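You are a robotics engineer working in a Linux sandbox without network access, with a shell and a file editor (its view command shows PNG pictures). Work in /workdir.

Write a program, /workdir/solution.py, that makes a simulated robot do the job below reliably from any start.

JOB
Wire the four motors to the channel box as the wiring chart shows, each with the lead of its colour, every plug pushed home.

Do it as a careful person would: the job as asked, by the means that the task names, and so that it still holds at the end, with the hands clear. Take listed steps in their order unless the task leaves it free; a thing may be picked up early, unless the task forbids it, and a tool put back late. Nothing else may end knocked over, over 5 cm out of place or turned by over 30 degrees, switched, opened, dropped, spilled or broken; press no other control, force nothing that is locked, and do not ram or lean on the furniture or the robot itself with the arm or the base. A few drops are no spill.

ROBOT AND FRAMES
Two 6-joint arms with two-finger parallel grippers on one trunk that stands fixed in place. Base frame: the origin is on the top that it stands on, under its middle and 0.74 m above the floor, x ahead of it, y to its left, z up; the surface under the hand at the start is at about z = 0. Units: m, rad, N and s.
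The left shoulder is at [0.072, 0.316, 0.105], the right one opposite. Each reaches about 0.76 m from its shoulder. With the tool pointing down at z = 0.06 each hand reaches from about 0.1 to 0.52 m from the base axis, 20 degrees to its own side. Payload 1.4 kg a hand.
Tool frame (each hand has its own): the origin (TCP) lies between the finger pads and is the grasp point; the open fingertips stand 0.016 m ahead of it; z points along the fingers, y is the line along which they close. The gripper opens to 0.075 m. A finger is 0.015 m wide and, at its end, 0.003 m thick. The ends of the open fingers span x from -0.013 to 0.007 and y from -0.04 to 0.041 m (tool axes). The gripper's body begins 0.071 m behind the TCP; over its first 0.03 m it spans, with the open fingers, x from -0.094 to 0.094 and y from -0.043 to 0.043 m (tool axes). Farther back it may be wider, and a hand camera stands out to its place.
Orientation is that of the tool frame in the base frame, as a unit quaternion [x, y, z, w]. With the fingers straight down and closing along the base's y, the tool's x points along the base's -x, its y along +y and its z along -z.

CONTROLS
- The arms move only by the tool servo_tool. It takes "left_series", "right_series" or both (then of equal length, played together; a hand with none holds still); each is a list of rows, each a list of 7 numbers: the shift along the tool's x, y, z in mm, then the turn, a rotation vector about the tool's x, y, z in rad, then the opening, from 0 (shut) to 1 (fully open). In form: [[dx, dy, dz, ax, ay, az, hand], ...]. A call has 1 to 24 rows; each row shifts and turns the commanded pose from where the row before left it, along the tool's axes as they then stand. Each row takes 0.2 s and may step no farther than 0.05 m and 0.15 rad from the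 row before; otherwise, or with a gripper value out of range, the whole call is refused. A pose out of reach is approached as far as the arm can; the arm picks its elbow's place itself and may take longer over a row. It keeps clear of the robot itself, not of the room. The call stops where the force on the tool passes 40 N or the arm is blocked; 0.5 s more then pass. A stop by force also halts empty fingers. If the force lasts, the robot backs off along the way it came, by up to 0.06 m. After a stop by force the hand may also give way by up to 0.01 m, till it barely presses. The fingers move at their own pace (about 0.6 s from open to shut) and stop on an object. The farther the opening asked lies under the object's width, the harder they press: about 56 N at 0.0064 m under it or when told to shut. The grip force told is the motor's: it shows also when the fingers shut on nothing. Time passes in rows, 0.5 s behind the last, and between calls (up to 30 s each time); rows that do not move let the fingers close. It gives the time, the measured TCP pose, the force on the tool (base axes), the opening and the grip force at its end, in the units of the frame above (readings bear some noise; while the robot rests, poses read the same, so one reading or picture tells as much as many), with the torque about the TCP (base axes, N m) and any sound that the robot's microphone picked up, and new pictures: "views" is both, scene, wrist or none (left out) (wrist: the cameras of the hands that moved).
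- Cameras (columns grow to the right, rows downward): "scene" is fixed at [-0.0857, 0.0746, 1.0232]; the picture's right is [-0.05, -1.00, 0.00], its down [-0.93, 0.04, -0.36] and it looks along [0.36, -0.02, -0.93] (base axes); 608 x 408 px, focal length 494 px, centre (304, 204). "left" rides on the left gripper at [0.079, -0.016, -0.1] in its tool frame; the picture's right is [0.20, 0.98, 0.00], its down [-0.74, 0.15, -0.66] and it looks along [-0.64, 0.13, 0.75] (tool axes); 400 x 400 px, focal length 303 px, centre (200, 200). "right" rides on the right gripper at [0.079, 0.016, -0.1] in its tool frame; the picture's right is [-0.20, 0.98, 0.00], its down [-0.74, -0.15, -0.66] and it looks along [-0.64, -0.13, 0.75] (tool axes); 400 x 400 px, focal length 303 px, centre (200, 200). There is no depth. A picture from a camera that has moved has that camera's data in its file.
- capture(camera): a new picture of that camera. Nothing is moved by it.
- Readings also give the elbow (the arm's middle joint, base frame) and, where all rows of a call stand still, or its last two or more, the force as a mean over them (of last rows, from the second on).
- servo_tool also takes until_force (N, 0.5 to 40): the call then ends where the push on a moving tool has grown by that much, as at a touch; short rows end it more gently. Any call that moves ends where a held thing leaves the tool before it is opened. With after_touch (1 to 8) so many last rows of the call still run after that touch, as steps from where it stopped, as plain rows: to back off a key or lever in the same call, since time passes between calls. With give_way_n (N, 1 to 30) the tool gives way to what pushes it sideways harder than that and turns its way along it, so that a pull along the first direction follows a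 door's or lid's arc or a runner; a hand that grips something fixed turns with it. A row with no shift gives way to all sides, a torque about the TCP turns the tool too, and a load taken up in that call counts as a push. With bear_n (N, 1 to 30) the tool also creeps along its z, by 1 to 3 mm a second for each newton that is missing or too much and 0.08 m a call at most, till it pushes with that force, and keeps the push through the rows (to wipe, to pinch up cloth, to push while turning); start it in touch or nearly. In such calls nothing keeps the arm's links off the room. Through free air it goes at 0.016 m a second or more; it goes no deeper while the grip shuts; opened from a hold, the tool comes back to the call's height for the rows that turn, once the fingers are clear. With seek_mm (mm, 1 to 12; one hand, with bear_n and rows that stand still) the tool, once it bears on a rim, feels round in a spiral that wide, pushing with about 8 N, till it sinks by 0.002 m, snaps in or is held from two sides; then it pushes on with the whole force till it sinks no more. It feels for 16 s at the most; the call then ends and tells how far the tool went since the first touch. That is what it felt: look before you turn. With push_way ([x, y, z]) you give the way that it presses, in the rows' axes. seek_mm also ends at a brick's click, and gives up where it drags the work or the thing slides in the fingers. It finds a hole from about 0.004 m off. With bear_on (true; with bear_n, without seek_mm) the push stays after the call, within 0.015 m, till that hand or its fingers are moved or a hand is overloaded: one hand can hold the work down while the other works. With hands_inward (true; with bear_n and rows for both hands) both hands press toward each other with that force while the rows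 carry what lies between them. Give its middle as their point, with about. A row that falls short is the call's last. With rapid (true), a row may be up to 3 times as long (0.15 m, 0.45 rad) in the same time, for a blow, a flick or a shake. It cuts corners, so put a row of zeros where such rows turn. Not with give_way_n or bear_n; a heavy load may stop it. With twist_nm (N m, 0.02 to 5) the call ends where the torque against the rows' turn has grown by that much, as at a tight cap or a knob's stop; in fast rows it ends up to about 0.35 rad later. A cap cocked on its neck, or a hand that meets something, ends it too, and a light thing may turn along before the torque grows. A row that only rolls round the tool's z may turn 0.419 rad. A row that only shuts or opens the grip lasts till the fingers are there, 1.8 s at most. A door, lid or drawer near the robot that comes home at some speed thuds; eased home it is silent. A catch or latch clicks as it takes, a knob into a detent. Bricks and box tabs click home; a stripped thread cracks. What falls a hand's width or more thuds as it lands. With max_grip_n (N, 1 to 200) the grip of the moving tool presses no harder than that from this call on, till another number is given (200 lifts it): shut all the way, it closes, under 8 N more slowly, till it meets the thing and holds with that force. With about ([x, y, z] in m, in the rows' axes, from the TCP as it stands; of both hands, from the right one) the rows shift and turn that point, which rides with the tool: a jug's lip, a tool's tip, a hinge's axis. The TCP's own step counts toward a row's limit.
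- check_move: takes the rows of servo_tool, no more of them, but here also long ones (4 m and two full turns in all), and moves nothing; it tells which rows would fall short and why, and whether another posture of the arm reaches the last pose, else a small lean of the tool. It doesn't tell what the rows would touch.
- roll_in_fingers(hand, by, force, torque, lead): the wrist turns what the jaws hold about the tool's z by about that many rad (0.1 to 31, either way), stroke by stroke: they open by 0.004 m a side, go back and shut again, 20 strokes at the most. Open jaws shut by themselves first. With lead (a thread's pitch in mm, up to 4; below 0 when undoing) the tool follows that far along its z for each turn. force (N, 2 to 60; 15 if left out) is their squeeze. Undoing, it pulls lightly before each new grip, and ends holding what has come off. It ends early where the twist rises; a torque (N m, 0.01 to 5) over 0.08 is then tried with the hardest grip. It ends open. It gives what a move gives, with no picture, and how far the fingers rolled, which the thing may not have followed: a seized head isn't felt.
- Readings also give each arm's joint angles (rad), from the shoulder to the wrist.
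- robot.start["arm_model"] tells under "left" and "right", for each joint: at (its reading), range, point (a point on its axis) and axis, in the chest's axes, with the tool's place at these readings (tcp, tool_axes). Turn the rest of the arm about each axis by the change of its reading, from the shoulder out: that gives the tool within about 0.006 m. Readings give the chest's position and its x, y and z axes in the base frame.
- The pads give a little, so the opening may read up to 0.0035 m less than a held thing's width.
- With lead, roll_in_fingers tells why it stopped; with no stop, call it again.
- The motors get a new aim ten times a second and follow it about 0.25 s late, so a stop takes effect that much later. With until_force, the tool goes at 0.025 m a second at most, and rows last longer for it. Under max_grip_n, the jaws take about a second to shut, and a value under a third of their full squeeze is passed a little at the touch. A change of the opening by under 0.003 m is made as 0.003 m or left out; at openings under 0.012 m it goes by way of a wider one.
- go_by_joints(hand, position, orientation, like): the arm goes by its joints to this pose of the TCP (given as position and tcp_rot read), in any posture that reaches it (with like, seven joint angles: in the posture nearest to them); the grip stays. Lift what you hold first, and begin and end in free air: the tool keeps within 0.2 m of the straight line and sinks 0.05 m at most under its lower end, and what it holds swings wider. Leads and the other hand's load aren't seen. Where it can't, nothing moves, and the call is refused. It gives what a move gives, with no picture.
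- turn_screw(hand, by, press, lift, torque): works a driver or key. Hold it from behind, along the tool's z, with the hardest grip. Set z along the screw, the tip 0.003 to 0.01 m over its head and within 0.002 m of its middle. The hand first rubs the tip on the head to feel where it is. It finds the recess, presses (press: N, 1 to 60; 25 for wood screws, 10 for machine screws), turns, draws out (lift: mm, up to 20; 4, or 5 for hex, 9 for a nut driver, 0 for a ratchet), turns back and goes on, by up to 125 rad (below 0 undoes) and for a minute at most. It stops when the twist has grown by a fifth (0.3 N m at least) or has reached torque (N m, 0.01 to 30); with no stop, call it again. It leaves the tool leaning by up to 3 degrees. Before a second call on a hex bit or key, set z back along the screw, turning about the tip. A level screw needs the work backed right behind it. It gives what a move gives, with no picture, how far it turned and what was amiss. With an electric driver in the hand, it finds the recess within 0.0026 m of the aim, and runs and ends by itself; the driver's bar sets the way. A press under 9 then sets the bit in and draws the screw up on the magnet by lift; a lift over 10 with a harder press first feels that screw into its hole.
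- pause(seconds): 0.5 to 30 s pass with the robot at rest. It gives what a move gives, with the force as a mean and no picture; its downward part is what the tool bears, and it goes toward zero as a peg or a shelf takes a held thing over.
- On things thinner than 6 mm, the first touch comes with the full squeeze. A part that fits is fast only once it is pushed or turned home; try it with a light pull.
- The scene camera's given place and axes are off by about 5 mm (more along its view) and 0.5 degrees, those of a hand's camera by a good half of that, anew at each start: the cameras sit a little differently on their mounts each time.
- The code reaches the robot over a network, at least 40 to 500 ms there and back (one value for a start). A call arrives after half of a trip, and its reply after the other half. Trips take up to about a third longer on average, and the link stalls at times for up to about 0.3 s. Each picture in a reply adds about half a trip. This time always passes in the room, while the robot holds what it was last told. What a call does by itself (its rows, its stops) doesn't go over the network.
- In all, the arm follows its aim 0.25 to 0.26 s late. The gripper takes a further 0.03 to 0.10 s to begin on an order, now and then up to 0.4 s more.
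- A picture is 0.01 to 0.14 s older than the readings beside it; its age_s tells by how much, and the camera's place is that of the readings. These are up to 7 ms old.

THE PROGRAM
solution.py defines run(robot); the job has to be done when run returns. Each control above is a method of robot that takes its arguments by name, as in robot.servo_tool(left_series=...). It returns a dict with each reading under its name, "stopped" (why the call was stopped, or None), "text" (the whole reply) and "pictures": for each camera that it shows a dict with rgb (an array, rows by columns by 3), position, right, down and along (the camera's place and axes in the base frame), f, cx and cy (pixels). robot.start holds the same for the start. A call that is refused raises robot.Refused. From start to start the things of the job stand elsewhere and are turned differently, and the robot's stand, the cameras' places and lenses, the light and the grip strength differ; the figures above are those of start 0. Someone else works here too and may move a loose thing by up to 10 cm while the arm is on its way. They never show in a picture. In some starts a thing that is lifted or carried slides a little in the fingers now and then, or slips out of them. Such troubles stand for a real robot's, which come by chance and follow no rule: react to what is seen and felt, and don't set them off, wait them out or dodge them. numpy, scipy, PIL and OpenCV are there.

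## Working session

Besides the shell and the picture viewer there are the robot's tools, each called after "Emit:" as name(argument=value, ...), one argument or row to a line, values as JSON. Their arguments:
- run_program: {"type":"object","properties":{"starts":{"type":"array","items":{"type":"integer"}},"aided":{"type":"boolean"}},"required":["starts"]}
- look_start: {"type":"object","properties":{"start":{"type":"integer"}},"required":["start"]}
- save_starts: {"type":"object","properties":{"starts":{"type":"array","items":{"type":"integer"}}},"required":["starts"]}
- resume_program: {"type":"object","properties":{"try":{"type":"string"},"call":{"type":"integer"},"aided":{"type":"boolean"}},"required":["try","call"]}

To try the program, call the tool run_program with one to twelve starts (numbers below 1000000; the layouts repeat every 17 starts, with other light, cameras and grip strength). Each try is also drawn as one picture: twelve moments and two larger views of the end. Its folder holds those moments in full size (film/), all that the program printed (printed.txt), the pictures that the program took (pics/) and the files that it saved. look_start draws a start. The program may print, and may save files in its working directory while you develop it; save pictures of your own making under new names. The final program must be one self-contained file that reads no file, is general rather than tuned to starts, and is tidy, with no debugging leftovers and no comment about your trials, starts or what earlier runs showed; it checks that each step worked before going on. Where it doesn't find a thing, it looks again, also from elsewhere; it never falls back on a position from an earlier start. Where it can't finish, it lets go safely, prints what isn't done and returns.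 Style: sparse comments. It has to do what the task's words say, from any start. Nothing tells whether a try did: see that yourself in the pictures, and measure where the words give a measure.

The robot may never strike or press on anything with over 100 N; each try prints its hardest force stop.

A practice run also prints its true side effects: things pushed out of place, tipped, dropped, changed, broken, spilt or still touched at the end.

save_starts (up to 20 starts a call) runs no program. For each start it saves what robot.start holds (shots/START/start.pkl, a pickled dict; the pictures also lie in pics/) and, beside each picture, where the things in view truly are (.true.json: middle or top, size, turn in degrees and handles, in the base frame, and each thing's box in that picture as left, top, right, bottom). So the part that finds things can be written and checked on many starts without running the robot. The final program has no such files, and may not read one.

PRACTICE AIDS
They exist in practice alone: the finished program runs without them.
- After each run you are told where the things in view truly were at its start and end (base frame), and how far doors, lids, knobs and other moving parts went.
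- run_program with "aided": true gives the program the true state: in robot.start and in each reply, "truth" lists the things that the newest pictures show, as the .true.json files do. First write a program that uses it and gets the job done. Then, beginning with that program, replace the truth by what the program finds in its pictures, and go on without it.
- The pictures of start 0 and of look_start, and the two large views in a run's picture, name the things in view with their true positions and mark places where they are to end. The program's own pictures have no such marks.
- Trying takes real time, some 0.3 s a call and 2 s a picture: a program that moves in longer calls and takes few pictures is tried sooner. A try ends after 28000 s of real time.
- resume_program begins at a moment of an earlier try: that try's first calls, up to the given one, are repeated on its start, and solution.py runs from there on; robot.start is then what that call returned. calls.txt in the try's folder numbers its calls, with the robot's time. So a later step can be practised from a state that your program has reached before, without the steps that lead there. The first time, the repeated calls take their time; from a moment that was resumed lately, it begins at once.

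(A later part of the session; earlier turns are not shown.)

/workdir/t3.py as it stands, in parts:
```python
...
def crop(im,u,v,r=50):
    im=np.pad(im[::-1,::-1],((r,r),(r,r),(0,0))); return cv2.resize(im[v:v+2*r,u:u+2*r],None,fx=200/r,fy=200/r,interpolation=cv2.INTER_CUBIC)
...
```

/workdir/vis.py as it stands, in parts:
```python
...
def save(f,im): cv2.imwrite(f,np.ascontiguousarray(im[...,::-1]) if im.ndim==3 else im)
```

Emit:
run_program(
  starts=[114,115,116,117,118,119,128,131,132,133,134,135],
  aided=false,
)

```text
start 114: the program ran to its end; ended at 870 s after 590 calls; force stops 0; side effects: none; picture: runs/043_start114/film.png
truly, at the start (base frame, m): blue lead middle [0.215, 0.259, 0.01]; blue plug middle [0.2, 0.367, 0.006], turned 20.0 degrees; blue plug middle [0.24, 0.367, 0.006], turned 8.0 degrees; red lead middle [0.303, -0.124, 0.01]; red plug middle [0.254, -0.027, 0.006], turned 39.0 degrees; red plug middle [0.292, -0.014, 0.006], turned 27.0 degrees; green lead middle [0.292, 0.307, 0.01]; green plug middle [0.276, 0.415, 0.006], turned 20.0 degrees; green plug middle [0.316, 0.415, 0.006], turned 8.0 degrees; black lead middle [0.24, -0.028, 0.01]; black plug middle [0.243, 0.081, 0.006], turned 10.0 degrees; black plug middle [0.282, 0.074, 0.006], turned -3.0 degrees; teal club t-shirt middle [0.319, -0.431, 0.032], its own corners (two of the hem, then the upper outer ends) [[0.315, -0.352, 0.001], [0.323, -0.424, 0.001], [0.221, -0.48, 0.001], [0.396, -0.376, 0.001]], the middle of its top edge [0.297, -0.515, 0.005], 20% lying open; motor test rig middle [0.445, 0.1, 0.045], turned -90.0 degrees; wiring chart middle [0.605, 0.101, 0.133], turned -91.0 degrees
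truly, at the end (base frame, m): blue lead middle [0.284, 0.196, 0.015]; blue plug middle [0.391, 0.23, 0.028], turned -90.0 degrees; blue plug middle [0.391, 0.16, 0.028], turned 54.0 degrees; red lead middle [0.317, -0.004, 0.029]; red plug middle [0.391, 0.12, 0.028], turned -4.0 degrees; red plug middle [0.39, -0.105, 0.028], turned 85.0 degrees; green lead middle [0.297, 0.193, 0.016]; green plug middle [0.391, 0.305, 0.028], turned -89.0 degrees; green plug middle [0.391, 0.08, 0.028], turned 75.0 degrees; black lead middle [0.309, -0.024, 0.025]; black plug middle [0.39, 0.04, 0.028], turned 90.0 degrees; black plug middle [0.39, -0.03, 0.028], turned -61.0 degrees; teal club t-shirt middle [0.319, -0.431, 0.032], its own corners (two of the hem, then the upper outer ends) [[0.315, -0.352, 0.001], [0.323, -0.424, 0.001], [0.221, -0.48, 0.001], [0.396, -0.376, 0.001]], the middle of its top edge [0.297, -0.515, 0.005], 20% lying open; motor test rig middle [0.446, 0.1, 0.045], turned -90.0 degrees
All eight plugs are home.

start 115: the program ran to its end; ended at 798 s after 542 calls; force stops 0; side effects: none; picture: runs/043_start115/film.png
truly, at the start (base frame, m): blue lead middle [0.209, 0.293, 0.01]; blue plug middle [0.196, 0.402, 0.006], turned 19.0 degrees; blue plug middle [0.235, 0.401, 0.006], turned 7.0 degrees; red lead middle [0.275, -0.039, 0.01]; red plug middle [0.259, 0.07, 0.006], turned 20.0 degrees; red plug middle [0.299, 0.07, 0.006], turned 8.0 degrees; green lead middle [0.292, 0.286, 0.01]; green plug middle [0.266, 0.392, 0.006], turned 25.0 degrees; green plug middle [0.306, 0.396, 0.006], turned 13.0 degrees; black lead middle [0.182, -0.07, 0.01]; black plug middle [0.183, 0.04, 0.006], turned 11.0 degrees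; black plug middle [0.223, 0.034, 0.006], turned -1.0 degrees; teal club t-shirt middle [0.319, -0.431, 0.032], its own corners (two of the hem, then the upper outer ends) [[0.315, -0.352, 0.001], [0.323, -0.424, 0.001], [0.221, -0.48, 0.001], [0.396, -0.376, 0.001]], the middle of its top edge [0.297, -0.515, 0.005], 20% lying open; motor test rig middle [0.445, 0.1, 0.045], turned -90.0 degrees; wiring chart middle [0.607, 0.119, 0.133], turned -90.0 degrees
truly, at the end (base frame, m): blue lead middle [0.283, 0.195, 0.015]; blue plug middle [0.39, 0.23, 0.028], turned -89.0 degrees; blue plug middle [0.39, 0.16, 0.028], turned 38.0 degrees; red lead middle [0.297, 0.007, 0.014]; red plug middle [0.39, 0.12, 0.028], turned 14.0 degrees; red plug middle [0.39, -0.105, 0.028], turned 86.0 degrees; green lead middle [0.296, 0.192, 0.016]; green plug middle [0.39, 0.305, 0.028], turned -89.0 degrees; green plug middle [0.39, 0.08, 0.028], turned 60.0 degrees; black lead middle [0.283, 0.004, 0.015]; black plug middle [0.39, 0.04, 0.028], turned -90.0 degrees; black plug middle [0.39, -0.03, 0.028], turned -24.0 degrees; teal club t-shirt middle [0.319, -0.431, 0.032], its own corners (two of the hem, then the upper outer ends) [[0.315, -0.352, 0.001], [0.323, -0.424, 0.001], [0.221, -0.48, 0.001], [0.396, -0.376, 0.001]], the middle of its top edge [0.297, -0.515, 0.005], 20% lying open; motor test rig middle [0.446, 0.1, 0.045], turned -90.0 degrees
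All eight plugs are home.

start 116: the program ran to its end; ended at 835 s after 565 calls; force stops 0; side effects: none; picture: runs/043_start116/film.png
truly, at the start (base frame, m): blue lead middle [0.212, 0.291, 0.01]; blue plug middle [0.236, 0.399, 0.006], turned 8.0 degrees; red lead middle [0.278, -0.039, 0.005]; red plug middle [0.259, 0.07, 0.006], turned 19.0 degrees; red plug middle [0.299, 0.07, 0.006], turned 7.0 degrees; green lead middle [0.289, 0.24, 0.01]; green plug middle [0.274, 0.348, 0.006], turned 20.0 degrees; green plug middle [0.314, 0.348, 0.006], turned 7.0 degrees; black lead middle [0.256, -0.123, 0.01]; black plug middle [0.186, -0.038, 0.006], turned 51.0 degrees; black plug middle [0.221, -0.018, 0.006], turned 53.0 degrees; teal club t-shirt middle [0.319, -0.431, 0.032], its own corners (two of the hem, then the upper outer ends) [[0.315, -0.352, 0.001], [0.323, -0.424, 0.001], [0.221, -0.48, 0.001], [0.396, -0.376, 0.001]], the middle of its top edge [0.297, -0.515, 0.005], 20% lying open; motor test rig middle [0.442, 0.053, 0.045], turned -91.0 degrees; wiring chart middle [0.6, 0.1, 0.133], turned -90.0 degrees
truly, at the end (base frame, m): blue lead middle [0.28, 0.15, 0.015]; blue plug middle [0.388, 0.183, 0.028], turned -90.0 degrees; blue plug middle [0.387, 0.113, 0.028], turned 43.0 degrees; red lead middle [0.293, -0.037, 0.012]; red plug middle [0.386, 0.073, 0.028], turned 48.0 degrees; red plug middle [0.383, -0.151, 0.028], turned 86.0 degrees; green lead middle [0.294, 0.146, 0.016]; green plug middle [0.389, 0.258, 0.028], turned -90.0 degrees; green plug middle [0.386, 0.034, 0.028], turned 87.0 degrees; black lead middle [0.277, -0.039, 0.017]; black plug middle [0.385, -0.007, 0.028], turned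 -91.0 degrees; black plug middle [0.384, -0.077, 0.028], turned -91.0 degrees; teal club t-shirt middle [0.319, -0.431, 0.032], its own corners (two of the hem, then the upper outer ends) [[0.315, -0.352, 0.001], [0.323, -0.424, 0.001], [0.221, -0.48, 0.001], [0.396, -0.376, 0.001]], the middle of its top edge [0.297, -0.515, 0.005], 20% lying open; motor test rig middle [0.442, 0.053, 0.045], turned -91.0 degrees
All eight plugs are home.

start 117: the program ran to its end; ended at 963 s after 655 calls; force stops 0; side effects: none; picture: runs/043_start117/film.png
truly, at the start (base frame, m): blue lead middle [0.167, 0.251, 0.01]; blue plug middle [0.152, 0.36, 0.006], turned 20.0 degrees; blue plug middle [0.191, 0.36, 0.006], turned 8.0 degrees; red lead middle [0.225, -0.089, 0.01]; red plug middle [0.209, 0.02, 0.006], turned 20.0 degrees; red plug middle [0.249, 0.02, 0.006], turned 8.0 degrees; green lead middle [0.26, 0.214, 0.01]; green plug middle [0.239, 0.321, 0.006], turned 23.0 degrees; green plug middle [0.279, 0.323, 0.006], turned 10.0 degrees; black lead middle [0.15, -0.103, 0.01]; black plug middle [0.139, 0.006, 0.006], turned 18.0 degrees; black plug middle [0.179, 0.004, 0.006], turned 5.0 degrees; motor test rig middle [0.386, 0.064, 0.045], turned -89.0 degrees; teal club t-shirt middle [0.269, -0.481, 0.032], its own corners (two of the hem, then the upper outer ends) [[0.265, -0.402, 0.001], [0.273, -0.474, 0.001], [0.171, -0.53, 0.001], [0.346, -0.426, 0.001]], the middle of its top edge [0.247, -0.565, 0.005], 20% lying open; wiring chart middle [0.557, 0.027, 0.133], turned -92.0 degrees
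truly, at the end (base frame, m): blue lead middle [0.269, 0.156, 0.023]; blue plug middle [0.329, 0.193, 0.028], turned 91.0 degrees; blue plug middle [0.33, 0.123, 0.028], turned 128.0 degrees; red lead middle [0.241, -0.039, 0.018]; red plug middle [0.33, 0.083, 0.028], turned -104.0 degrees; red plug middle [0.333, -0.142, 0.028], turned 90.0 degrees; green lead middle [0.236, 0.155, 0.016]; green plug middle [0.328, 0.268, 0.028], turned -89.0 degrees; green plug middle [0.331, 0.043, 0.028], turned 106.0 degrees; black lead middle [0.225, -0.03, 0.014]; black plug middle [0.331, 0.003, 0.028], turned -89.0 degrees; black plug middle [0.332, -0.067, 0.028], turned 38.0 degrees; teal club t-shirt middle [0.269, -0.481, 0.032], its own corners (two of the hem, then the upper outer ends) [[0.265, -0.402, 0.001], [0.273, -0.474, 0.001], [0.171, -0.53, 0.001], [0.346, -0.426, 0.001]], the middle of its top edge [0.247, -0.565, 0.005], 20% lying open; motor test rig middle [0.386, 0.064, 0.045], turned -89.0 degrees; wiring chart middle [0.557, 0.027, 0.133], turned -92.0 degrees
Setback: the rig is not where it was.
All eight plugs are home.

start 118: the program ran to its end; ended at 841 s after 579 calls; force stops 0; side effects: none; picture: runs/043_start118/film.png
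truly, at the start (base frame, m): blue lead middle [0.217, 0.351, 0.01]; blue plug middle [0.241, 0.46, 0.006], turned 8.0 degrees; red lead middle [0.275, 0.011, 0.01]; red plug middle [0.259, 0.12, 0.006], turned 20.0 degrees; red plug middle [0.299, 0.12, 0.006], turned 8.0 degrees; green lead middle [0.33, 0.33, 0.01]; green plug middle [0.3, 0.435, 0.006], turned 28.0 degrees; green plug middle [0.34, 0.441, 0.006], turned 16.0 degrees; black lead middle [0.155, 0.004, 0.01]; black plug middle [0.182, 0.11, 0.006], turned -2.0 degrees; black plug middle [0.219, 0.095, 0.006], turned -15.0 degrees; teal club t-shirt middle [0.319, -0.381, 0.032], its own corners (two of the hem, then the upper outer ends) [[0.315, -0.302, 0.001], [0.323, -0.374, 0.001], [0.221, -0.43, 0.001], [0.396, -0.326, 0.001]], the middle of its top edge [0.297, -0.465, 0.005], 20% lying open; motor test rig middle [0.435, 0.146, 0.045], turned -90.0 degrees
truly, at the end (base frame, m): blue lead middle [0.274, 0.247, 0.015]; blue plug middle [0.381, 0.276, 0.028], turned -90.0 degrees; blue plug middle [0.38, 0.206, 0.028], turned 33.0 degrees; red lead middle [0.288, 0.046, 0.017]; red plug middle [0.38, 0.166, 0.028], turned -91.0 degrees; red plug middle [0.378, -0.059, 0.028], turned 87.0 degrees; green lead middle [0.288, 0.238, 0.016]; green plug middle [0.38, 0.126, 0.028], turned 89.0 degrees; green plug middle [0.381, 0.351, 0.028], turned 90.0 degrees; black lead middle [0.272, 0.055, 0.014]; black plug middle [0.379, 0.086, 0.028], turned -90.0 degrees; black plug middle [0.379, 0.016, 0.028], turned -15.0 degrees; teal club t-shirt middle [0.319, -0.381, 0.032], its own corners (two of the hem, then the upper outer ends) [[0.315, -0.302, 0.001], [0.323, -0.374, 0.001], [0.221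, -0.43, 0.001], [0.396, -0.326, 0.001]], the middle of its top edge [0.297, -0.465, 0.005], 20% lying open; motor test rig middle [0.436, 0.146, 0.045], turned -90.0 degrees
All eight plugs are home.

start 119: the program ran to its end; ended at 765 s after 542 calls; force stops 0; side effects: none; picture: runs/043_start119/film.png
truly, at the start (base frame, m): blue lead middle [0.21, 0.286, 0.01]; blue plug middle [0.198, 0.395, 0.006], turned 18.0 degrees; blue plug middle [0.238, 0.394, 0.006], turned 6.0 degrees; red lead middle [0.278, -0.017, 0.006]; red plug middle [0.26, 0.091, 0.006], turned 23.0 degrees; red plug middle [0.3, 0.091, 0.006], turned 6.0 degrees; green lead middle [0.315, 0.312, 0.01]; green plug middle [0.275, 0.413, 0.006], turned 34.0 degrees; green plug middle [0.314, 0.423, 0.006], turned 21.0 degrees; black lead middle [0.267, -0.091, 0.009]; black plug middle [0.239, 0.016, 0.006], turned 26.0 degrees; black plug middle [0.279, 0.018, 0.006], turned 12.0 degrees; teal club t-shirt middle [0.319, -0.431, 0.032], its own corners (two of the hem, then the upper outer ends) [[0.315, -0.352, 0.001], [0.323, -0.424, 0.001], [0.221, -0.48, 0.001], [0.396, -0.376, 0.001]], the middle of its top edge [0.297, -0.515, 0.005], 20% lying open; motor test rig middle [0.441, 0.091, 0.045], turned -91.0 degrees; wiring chart middle [0.601, 0.108, 0.133], turned -90.0 degrees
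truly, at the end (base frame, m): blue lead middle [0.28, 0.19, 0.015]; blue plug middle [0.388, 0.222, 0.028], turned -91.0 degrees; blue plug middle [0.386, 0.152, 0.028], turned 50.0 degrees; red lead middle [0.29, 0.002, 0.014]; red plug middle [0.385, 0.112, 0.028], turned 32.0 degrees; red plug middle [0.381, -0.113, 0.028], turned 78.0 degrees; green lead middle [0.293, 0.185, 0.017]; green plug middle [0.389, 0.297, 0.028], turned -91.0 degrees; green plug middle [0.385, 0.072, 0.028], turned 84.0 degrees; black lead middle [0.277, -0.012, 0.019]; black plug middle [0.384, 0.032, 0.028], turned 9.0 degrees; black plug middle [0.382, -0.038, 0.028], turned -67.0 degrees; teal club t-shirt middle [0.319, -0.431, 0.032], its own corners (two of the hem, then the upper outer ends) [[0.315, -0.352, 0.001], [0.323, -0.424, 0.001], [0.221, -0.48, 0.001], [0.396, -0.376, 0.001]], the middle of its top edge [0.297, -0.515, 0.005], 20% lying open; motor test rig middle [0.441, 0.091, 0.045], turned -91.0 degrees
All eight plugs are home.

start 128: the program ran to its end; ended at 1034 s after 637 calls; force stops 0; side effects: none; picture: runs/043_start128/film.png
truly, at the start (base frame, m): blue lead middle [0.219, 0.201, 0.009]; blue plug middle [0.202, 0.31, 0.006], turned 21.0 degrees; blue plug middle [0.242, 0.31, 0.006], turned 13.0 degrees; red lead middle [0.275, -0.139, 0.01]; red plug middle [0.259, -0.03, 0.006], turned 20.0 degrees; red plug middle [0.299, -0.03, 0.006], turned 8.0 degrees; green lead middle [0.253, 0.192, 0.004]; green plug middle [0.291, 0.296, 0.006], turned -59.0 degrees; green plug middle [0.326, 0.277, 0.006], turned -23.0 degrees; black lead middle [0.132, -0.113, 0.01]; black plug middle [0.181, -0.015, 0.006],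 turned -15.0 degrees; black plug middle [0.214, -0.038, 0.006], turned -28.0 degrees; teal club t-shirt middle [0.319, -0.531, 0.032], its own corners (two of the hem, then the upper outer ends) [[0.315, -0.452, 0.001], [0.323, -0.524, 0.001], [0.221, -0.58, 0.001], [0.396, -0.476, 0.001]], the middle of its top edge [0.297, -0.615, 0.005], 20% lying open; motor test rig middle [0.441, 0.038, 0.045], turned -90.0 degrees; wiring chart middle [0.605, -0.021, 0.133], turned -90.0 degrees
truly, at the end (base frame, m): blue lead middle [0.279, 0.131, 0.029]; blue plug middle [0.385, 0.097, 0.028], turned 83.0 degrees; blue plug middle [0.384, 0.167, 0.028], turned 90.0 degrees; red lead middle [0.293, -0.055, 0.014]; red plug middle [0.385, 0.057, 0.028], turned -89.0 degrees; red plug middle [0.386, -0.167, 0.028], turned 83.0 degrees; green lead middle [0.292, 0.129, 0.014]; green plug middle [0.384, 0.242, 0.028], turned 45.0 degrees; green plug middle [0.385, 0.018, 0.028], turned 87.0 degrees; black lead middle [0.279, -0.058, 0.014]; black plug middle [0.385, -0.023, 0.028], turned -90.0 degrees; black plug middle [0.386, -0.093, 0.028], turned 75.0 degrees; teal club t-shirt middle [0.319, -0.531, 0.032], its own corners (two of the hem, then the upper outer ends) [[0.315, -0.452, 0.001], [0.323, -0.524, 0.001], [0.221, -0.58, 0.001], [0.396, -0.476, 0.001]], the middle of its top edge [0.297, -0.615, 0.005], 20% lying open; motor test rig middle [0.441, 0.038, 0.045], turned -90.0 degrees; wiring chart middle [0.605, -0.021, 0.133], turned -90.0 degrees
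Setback: the arm was stopped.
All eight plugs are home.

start 131: the program ran to its end; ended at 781 s after 531 calls; force stops 0; side effects: none; picture: runs/043_start131/film.png
truly, at the start (base frame, m): blue lead middle [0.215, 0.259, 0.01]; blue plug middle [0.2, 0.367, 0.006], turned 20.0 degrees; blue plug middle [0.24, 0.367, 0.006], turned 8.0 degrees; red lead middle [0.303, -0.124, 0.01]; red plug middle [0.254, -0.027, 0.006], turned 39.0 degrees; red plug middle [0.292, -0.014, 0.006], turned 27.0 degrees; green lead middle [0.292, 0.307, 0.01]; green plug middle [0.316, 0.415, 0.006], turned 8.0 degrees; black lead middle [0.24, -0.028, 0.01]; black plug middle [0.243, 0.081, 0.006], turned 10.0 degrees; black plug middle [0.282, 0.074, 0.006], turned -3.0 degrees; teal club t-shirt middle [0.319, -0.431, 0.032], its own corners (two of the hem, then the upper outer ends) [[0.315, -0.352, 0.001], [0.323, -0.424, 0.001], [0.221, -0.48, 0.001], [0.396, -0.376, 0.001]], the middle of its top edge [0.297, -0.515, 0.005], 20% lying open; motor test rig middle [0.445, 0.1, 0.045], turned -90.0 degrees; wiring chart middle [0.605, 0.101, 0.133], turned -91.0 degrees
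truly, at the end (base frame, m): blue lead middle [0.283, 0.195, 0.015]; blue plug middle [0.39, 0.23, 0.028], turned -90.0 degrees; blue plug middle [0.39, 0.16, 0.028], turned 79.0 degrees; red lead middle [0.297, 0.007, 0.014]; red plug middle [0.39, 0.12, 0.028], turned -90.0 degrees; red plug middle [0.39, -0.105, 0.028], turned 87.0 degrees; green lead middle [0.296, 0.192, 0.016]; green plug middle [0.39, 0.305, 0.028], turned -89.0 degrees; green plug middle [0.39, 0.08, 0.028], turned 79.0 degrees; black lead middle [0.283, -0.001, 0.018]; black plug middle [0.39, 0.04, 0.028], turned -44.0 degrees; black plug middle [0.39, -0.03, 0.028], turned 11.0 degrees; teal club t-shirt middle [0.319, -0.431, 0.032], its own corners (two of the hem, then the upper outer ends) [[0.315, -0.352, 0.001], [0.323, -0.424, 0.001], [0.221, -0.48, 0.001], [0.396, -0.376, 0.001]], the middle of its top edge [0.297, -0.515, 0.005], 20% lying open; motor test rig middle [0.446, 0.1, 0.045], turned -90.0 degrees
All eight plugs are home.

start 132: the program ran to its end; ended at 765 s after 533 calls; force stops 0; side effects: none; picture: runs/043_start132/film.png
truly, at the start (base frame, m): blue lead middle [0.209, 0.293, 0.01]; blue plug middle [0.235, 0.401, 0.006], turned 7.0 degrees; red lead middle [0.275, -0.039, 0.01]; red plug middle [0.259, 0.07, 0.006], turned 20.0 degrees; red plug middle [0.299, 0.07, 0.006], turned 8.0 degrees; green lead middle [0.292, 0.286, 0.01]; green plug middle [0.266, 0.392, 0.006], turned 25.0 degrees; green plug middle [0.306, 0.396, 0.006], turned 13.0 degrees; black lead middle [0.182, -0.07, 0.01]; black plug middle [0.183, 0.04, 0.006], turned 11.0 degrees; black plug middle [0.223, 0.034, 0.006], turned -1.0 degrees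; teal club t-shirt middle [0.319, -0.431, 0.032], its own corners (two of the hem, then the upper outer ends) [[0.315, -0.352, 0.001], [0.323, -0.424, 0.001], [0.221, -0.48, 0.001], [0.396, -0.376, 0.001]], the middle of its top edge [0.297, -0.515, 0.005], 20% lying open; motor test rig middle [0.445, 0.1, 0.045], turned -90.0 degrees; wiring chart middle [0.607, 0.119, 0.133], turned -90.0 degrees
truly, at the end (base frame, m): blue lead middle [0.283, 0.195, 0.015]; blue plug middle [0.39, 0.23, 0.028], turned -90.0 degrees; blue plug middle [0.39, 0.16, 0.028], turned 62.0 degrees; red lead middle [0.297, 0.007, 0.014]; red plug middle [0.39, 0.12, 0.028], turned 13.0 degrees; green lead middle [0.296, 0.192, 0.016]; green plug middle [0.39, 0.305, 0.028], turned -90.0 degrees; green plug middle [0.39, 0.08, 0.028], turned 85.0 degrees; black lead middle [0.283, 0.004, 0.014]; black plug middle [0.39, 0.04, 0.028], turned -90.0 degrees; black plug middle [0.39, -0.03, 0.028], turned 32.0 degrees; teal club t-shirt middle [0.319, -0.431, 0.032], its own corners (two of the hem, then the upper outer ends) [[0.315, -0.352, 0.001], [0.323, -0.424, 0.001], [0.221, -0.48, 0.001], [0.396, -0.376, 0.001]], the middle of its top edge [0.297, -0.515, 0.005], 20% lying open; motor test rig middle [0.446, 0.1, 0.045], turned -90.0 degrees
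All eight plugs are home.

start 133: the program ran to its end; ended at 1317 s after 713 calls; force stops 0; side effects: none; picture: runs/043_start133/film.png
truly, at the start (base frame, m): blue lead middle [0.212, 0.291, 0.01]; blue plug middle [0.196, 0.399, 0.006], turned 20.0 degrees; blue plug middle [0.236, 0.399, 0.006], turned 8.0 degrees; red lead middle [0.278, -0.039, 0.005]; red plug middle [0.259, 0.07, 0.006], turned 19.0 degrees; red plug middle [0.299, 0.07, 0.006], turned 7.0 degrees; green lead middle [0.289, 0.24, 0.01]; green plug middle [0.274, 0.348, 0.006], turned 20.0 degrees; green plug middle [0.314, 0.348, 0.006], turned 7.0 degrees; black lead middle [0.256, -0.123, 0.01]; black plug middle [0.186, -0.038, 0.006], turned 51.0 degrees; black plug middle [0.221, -0.018, 0.006], turned 53.0 degrees; teal club t-shirt middle [0.319, -0.431, 0.032], its own corners (two of the hem, then the upper outer ends) [[0.315, -0.352, 0.001], [0.323, -0.424, 0.001], [0.221, -0.48, 0.001], [0.396, -0.376, 0.001]], the middle of its top edge [0.297, -0.515, 0.005], 20% lying open; motor test rig middle [0.442, 0.053, 0.045], turned -91.0 degrees; wiring chart middle [0.6, 0.1, 0.133], turned -90.0 degrees
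truly, at the end (base frame, m): blue lead middle [0.281, 0.157, 0.014]; blue plug middle [0.388, 0.183, 0.028], turned -91.0 degrees; blue plug middle [0.387, 0.113, 0.028], turned -20.0 degrees; red lead middle [0.292, -0.042, 0.012]; red plug middle [0.386, 0.073, 0.027], turned -24.0 degrees; red plug middle [0.383, -0.151, 0.028], turned 86.0 degrees; green lead middle [0.32, 0.141, 0.02]; green plug middle [0.389, 0.258, 0.028], turned -90.0 degrees; green plug middle [0.386, 0.033, 0.028], turned 43.0 degrees; black lead middle [0.288, -0.056, 0.025]; black plug middle [0.384, -0.076, 0.028], turned -91.0 degrees; black plug middle [0.385, -0.007, 0.028], turned -111.0 degrees; teal club t-shirt middle [0.319, -0.431, 0.032], its own corners (two of the hem, then the upper outer ends) [[0.315, -0.352, 0.001], [0.323, -0.424, 0.001], [0.221, -0.48, 0.001], [0.396, -0.376, 0.001]], the middle of its top edge [0.297, -0.515, 0.005], 20% lying open; motor test rig middle [0.442, 0.053, 0.045], turned -91.0 degrees
Setback: the black plug lies out of this hand's reach.
All eight plugs are home.

start 134: the program ran to its end; ended at 1037 s after 634 calls; force stops 0; side effects: none; picture: runs/043_start134/film.png
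truly, at the start (base frame, m): blue lead middle [0.167, 0.251, 0.01]; blue plug middle [0.152, 0.36, 0.006], turned 20.0 degrees; blue plug middle [0.191, 0.36, 0.006], turned 8.0 degrees; red lead middle [0.225, -0.089, 0.01]; red plug middle [0.209, 0.02, 0.006], turned 20.0 degrees; red plug middle [0.249, 0.02, 0.006], turned 8.0 degrees; green lead middle [0.26, 0.214, 0.01]; green plug middle [0.239, 0.321, 0.006], turned 23.0 degrees; green plug middle [0.279, 0.323, 0.006], turned 10.0 degrees; black lead middle [0.15, -0.103, 0.01]; black plug middle [0.139, 0.006, 0.006], turned 18.0 degrees; black plug middle [0.179, 0.004, 0.006], turned 5.0 degrees; motor test rig middle [0.386, 0.064, 0.045], turned -89.0 degrees; teal club t-shirt middle [0.269, -0.481, 0.032], its own corners (two of the hem, then the upper outer ends) [[0.265, -0.402, 0.001], [0.273, -0.474, 0.001], [0.171, -0.53, 0.001], [0.346, -0.426, 0.001]], the middle of its top edge [0.247, -0.565, 0.005], 20% lying open; wiring chart middle [0.557, 0.027, 0.133], turned -92.0 degrees
truly, at the end (base frame, m): blue lead middle [0.272, 0.147, 0.023]; blue plug middle [0.33, 0.193, 0.028], turned 91.0 degrees; blue plug middle [0.33, 0.123, 0.028], turned 135.0 degrees; red lead middle [0.242, -0.039, 0.018]; red plug middle [0.331, 0.083, 0.028], turned -98.0 degrees; red plug middle [0.334, -0.142, 0.028], turned 89.0 degrees; green lead middle [0.237, 0.153, 0.017]; green plug middle [0.329, 0.268, 0.028], turned -89.0 degrees; green plug middle [0.331, 0.043, 0.028], turned 94.0 degrees; black lead middle [0.225, -0.03, 0.014]; black plug middle [0.332, 0.003, 0.028], turned -89.0 degrees; black plug middle [0.333, -0.067, 0.028], turned 55.0 degrees; teal club t-shirt middle [0.269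, -0.481, 0.032], its own corners (two of the hem, then the upper outer ends) [[0.265, -0.402, 0.001], [0.273, -0.474, 0.001], [0.171, -0.53, 0.001], [0.346, -0.426, 0.001]], the middle of its top edge [0.247, -0.565, 0.005], 20% lying open; motor test rig middle [0.387, 0.064, 0.045], turned -89.0 degrees; wiring chart middle [0.557, 0.027, 0.133], turned -92.0 degrees
All eight plugs are home.

start 135: the program ran to its end; ended at 831 s after 547 calls; force stops 0; side effects: none; picture: runs/043_start135/film.png
truly, at the start (base frame, m): blue lead middle [0.217, 0.351, 0.01]; blue plug middle [0.202, 0.46, 0.006], turned 20.0 degrees; blue plug middle [0.241, 0.46, 0.006], turned 8.0 degrees; red lead middle [0.275, 0.011, 0.01]; red plug middle [0.259, 0.12, 0.006], turned 20.0 degrees; red plug middle [0.299, 0.12, 0.006], turned 8.0 degrees; green lead middle [0.33, 0.33, 0.01]; green plug middle [0.3, 0.435, 0.006], turned 28.0 degrees; green plug middle [0.34, 0.441, 0.006], turned 16.0 degrees; black lead middle [0.155, 0.004, 0.01]; black plug middle [0.182, 0.11, 0.006], turned -2.0 degrees; black plug middle [0.219, 0.095, 0.006], turned -15.0 degrees; teal club t-shirt middle [0.319, -0.381, 0.032], its own corners (two of the hem, then the upper outer ends) [[0.315, -0.302, 0.001], [0.323, -0.374, 0.001], [0.221, -0.43, 0.001], [0.396, -0.326, 0.001]], the middle of its top edge [0.297, -0.465, 0.005], 20% lying open; motor test rig middle [0.435, 0.146, 0.045], turned -90.0 degrees
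truly, at the end (base frame, m): blue lead middle [0.274, 0.244, 0.016]; blue plug middle [0.381, 0.276, 0.028], turned -90.0 degrees; blue plug middle [0.38, 0.206, 0.028], turned 78.0 degrees; red lead middle [0.289, 0.046, 0.017]; red plug middle [0.38, 0.166, 0.028], turned -90.0 degrees; red plug middle [0.378, -0.059, 0.028], turned 87.0 degrees; green lead middle [0.288, 0.238, 0.016]; green plug middle [0.38, 0.126, 0.028], turned 90.0 degrees; green plug middle [0.381, 0.351, 0.028], turned 90.0 degrees; black lead middle [0.272, 0.054, 0.014]; black plug middle [0.379, 0.086, 0.028], turned -90.0 degrees; black plug middle [0.379, 0.016, 0.028], turned -20.0 degrees; teal club t-shirt middle [0.319, -0.381, 0.032], its own corners (two of the hem, then the upper outer ends) [[0.315, -0.302, 0.001], [0.323, -0.374, 0.001], [0.221, -0.43, 0.001], [0.396, -0.326, 0.001]], the middle of its top edge [0.297, -0.465, 0.005], 20% lying open; motor test rig middle [0.436, 0.146, 0.045], turned -90.0 degrees
All eight plugs are home.
```

```bash
cd /workdir && python - <<'EOF'
import glob
from PIL import Image
out=Image.new('RGB',(1600,1200),'white')
for r,s in enumerate((132,133)):
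    fs=sorted(glob.glob(f'runs/043_start{s}/pics/*.png'),key=lambda f:int(f.split('/')[-1].split('_')[0]))
    fs=[f for f in fs if 'scene' not in f][-3:]
    print(fs)
    for k,f in enumerate(fs):
        out.paste(Image.open(f).resize((533,533),Image.LANCZOS),(533*k,540*r))
out.crop((0,0,1600,1075)).save('v/a.png')
EOF
```

```text
['runs/043_start132/pics/578_left.png', 'runs/043_start132/pics/580_left.png', 'runs/043_start132/pics/583_right.png']
['runs/043_start133/pics/768_left.png', 'runs/043_start133/pics/770_left.png', 'runs/043_start133/pics/773_right.png']
```

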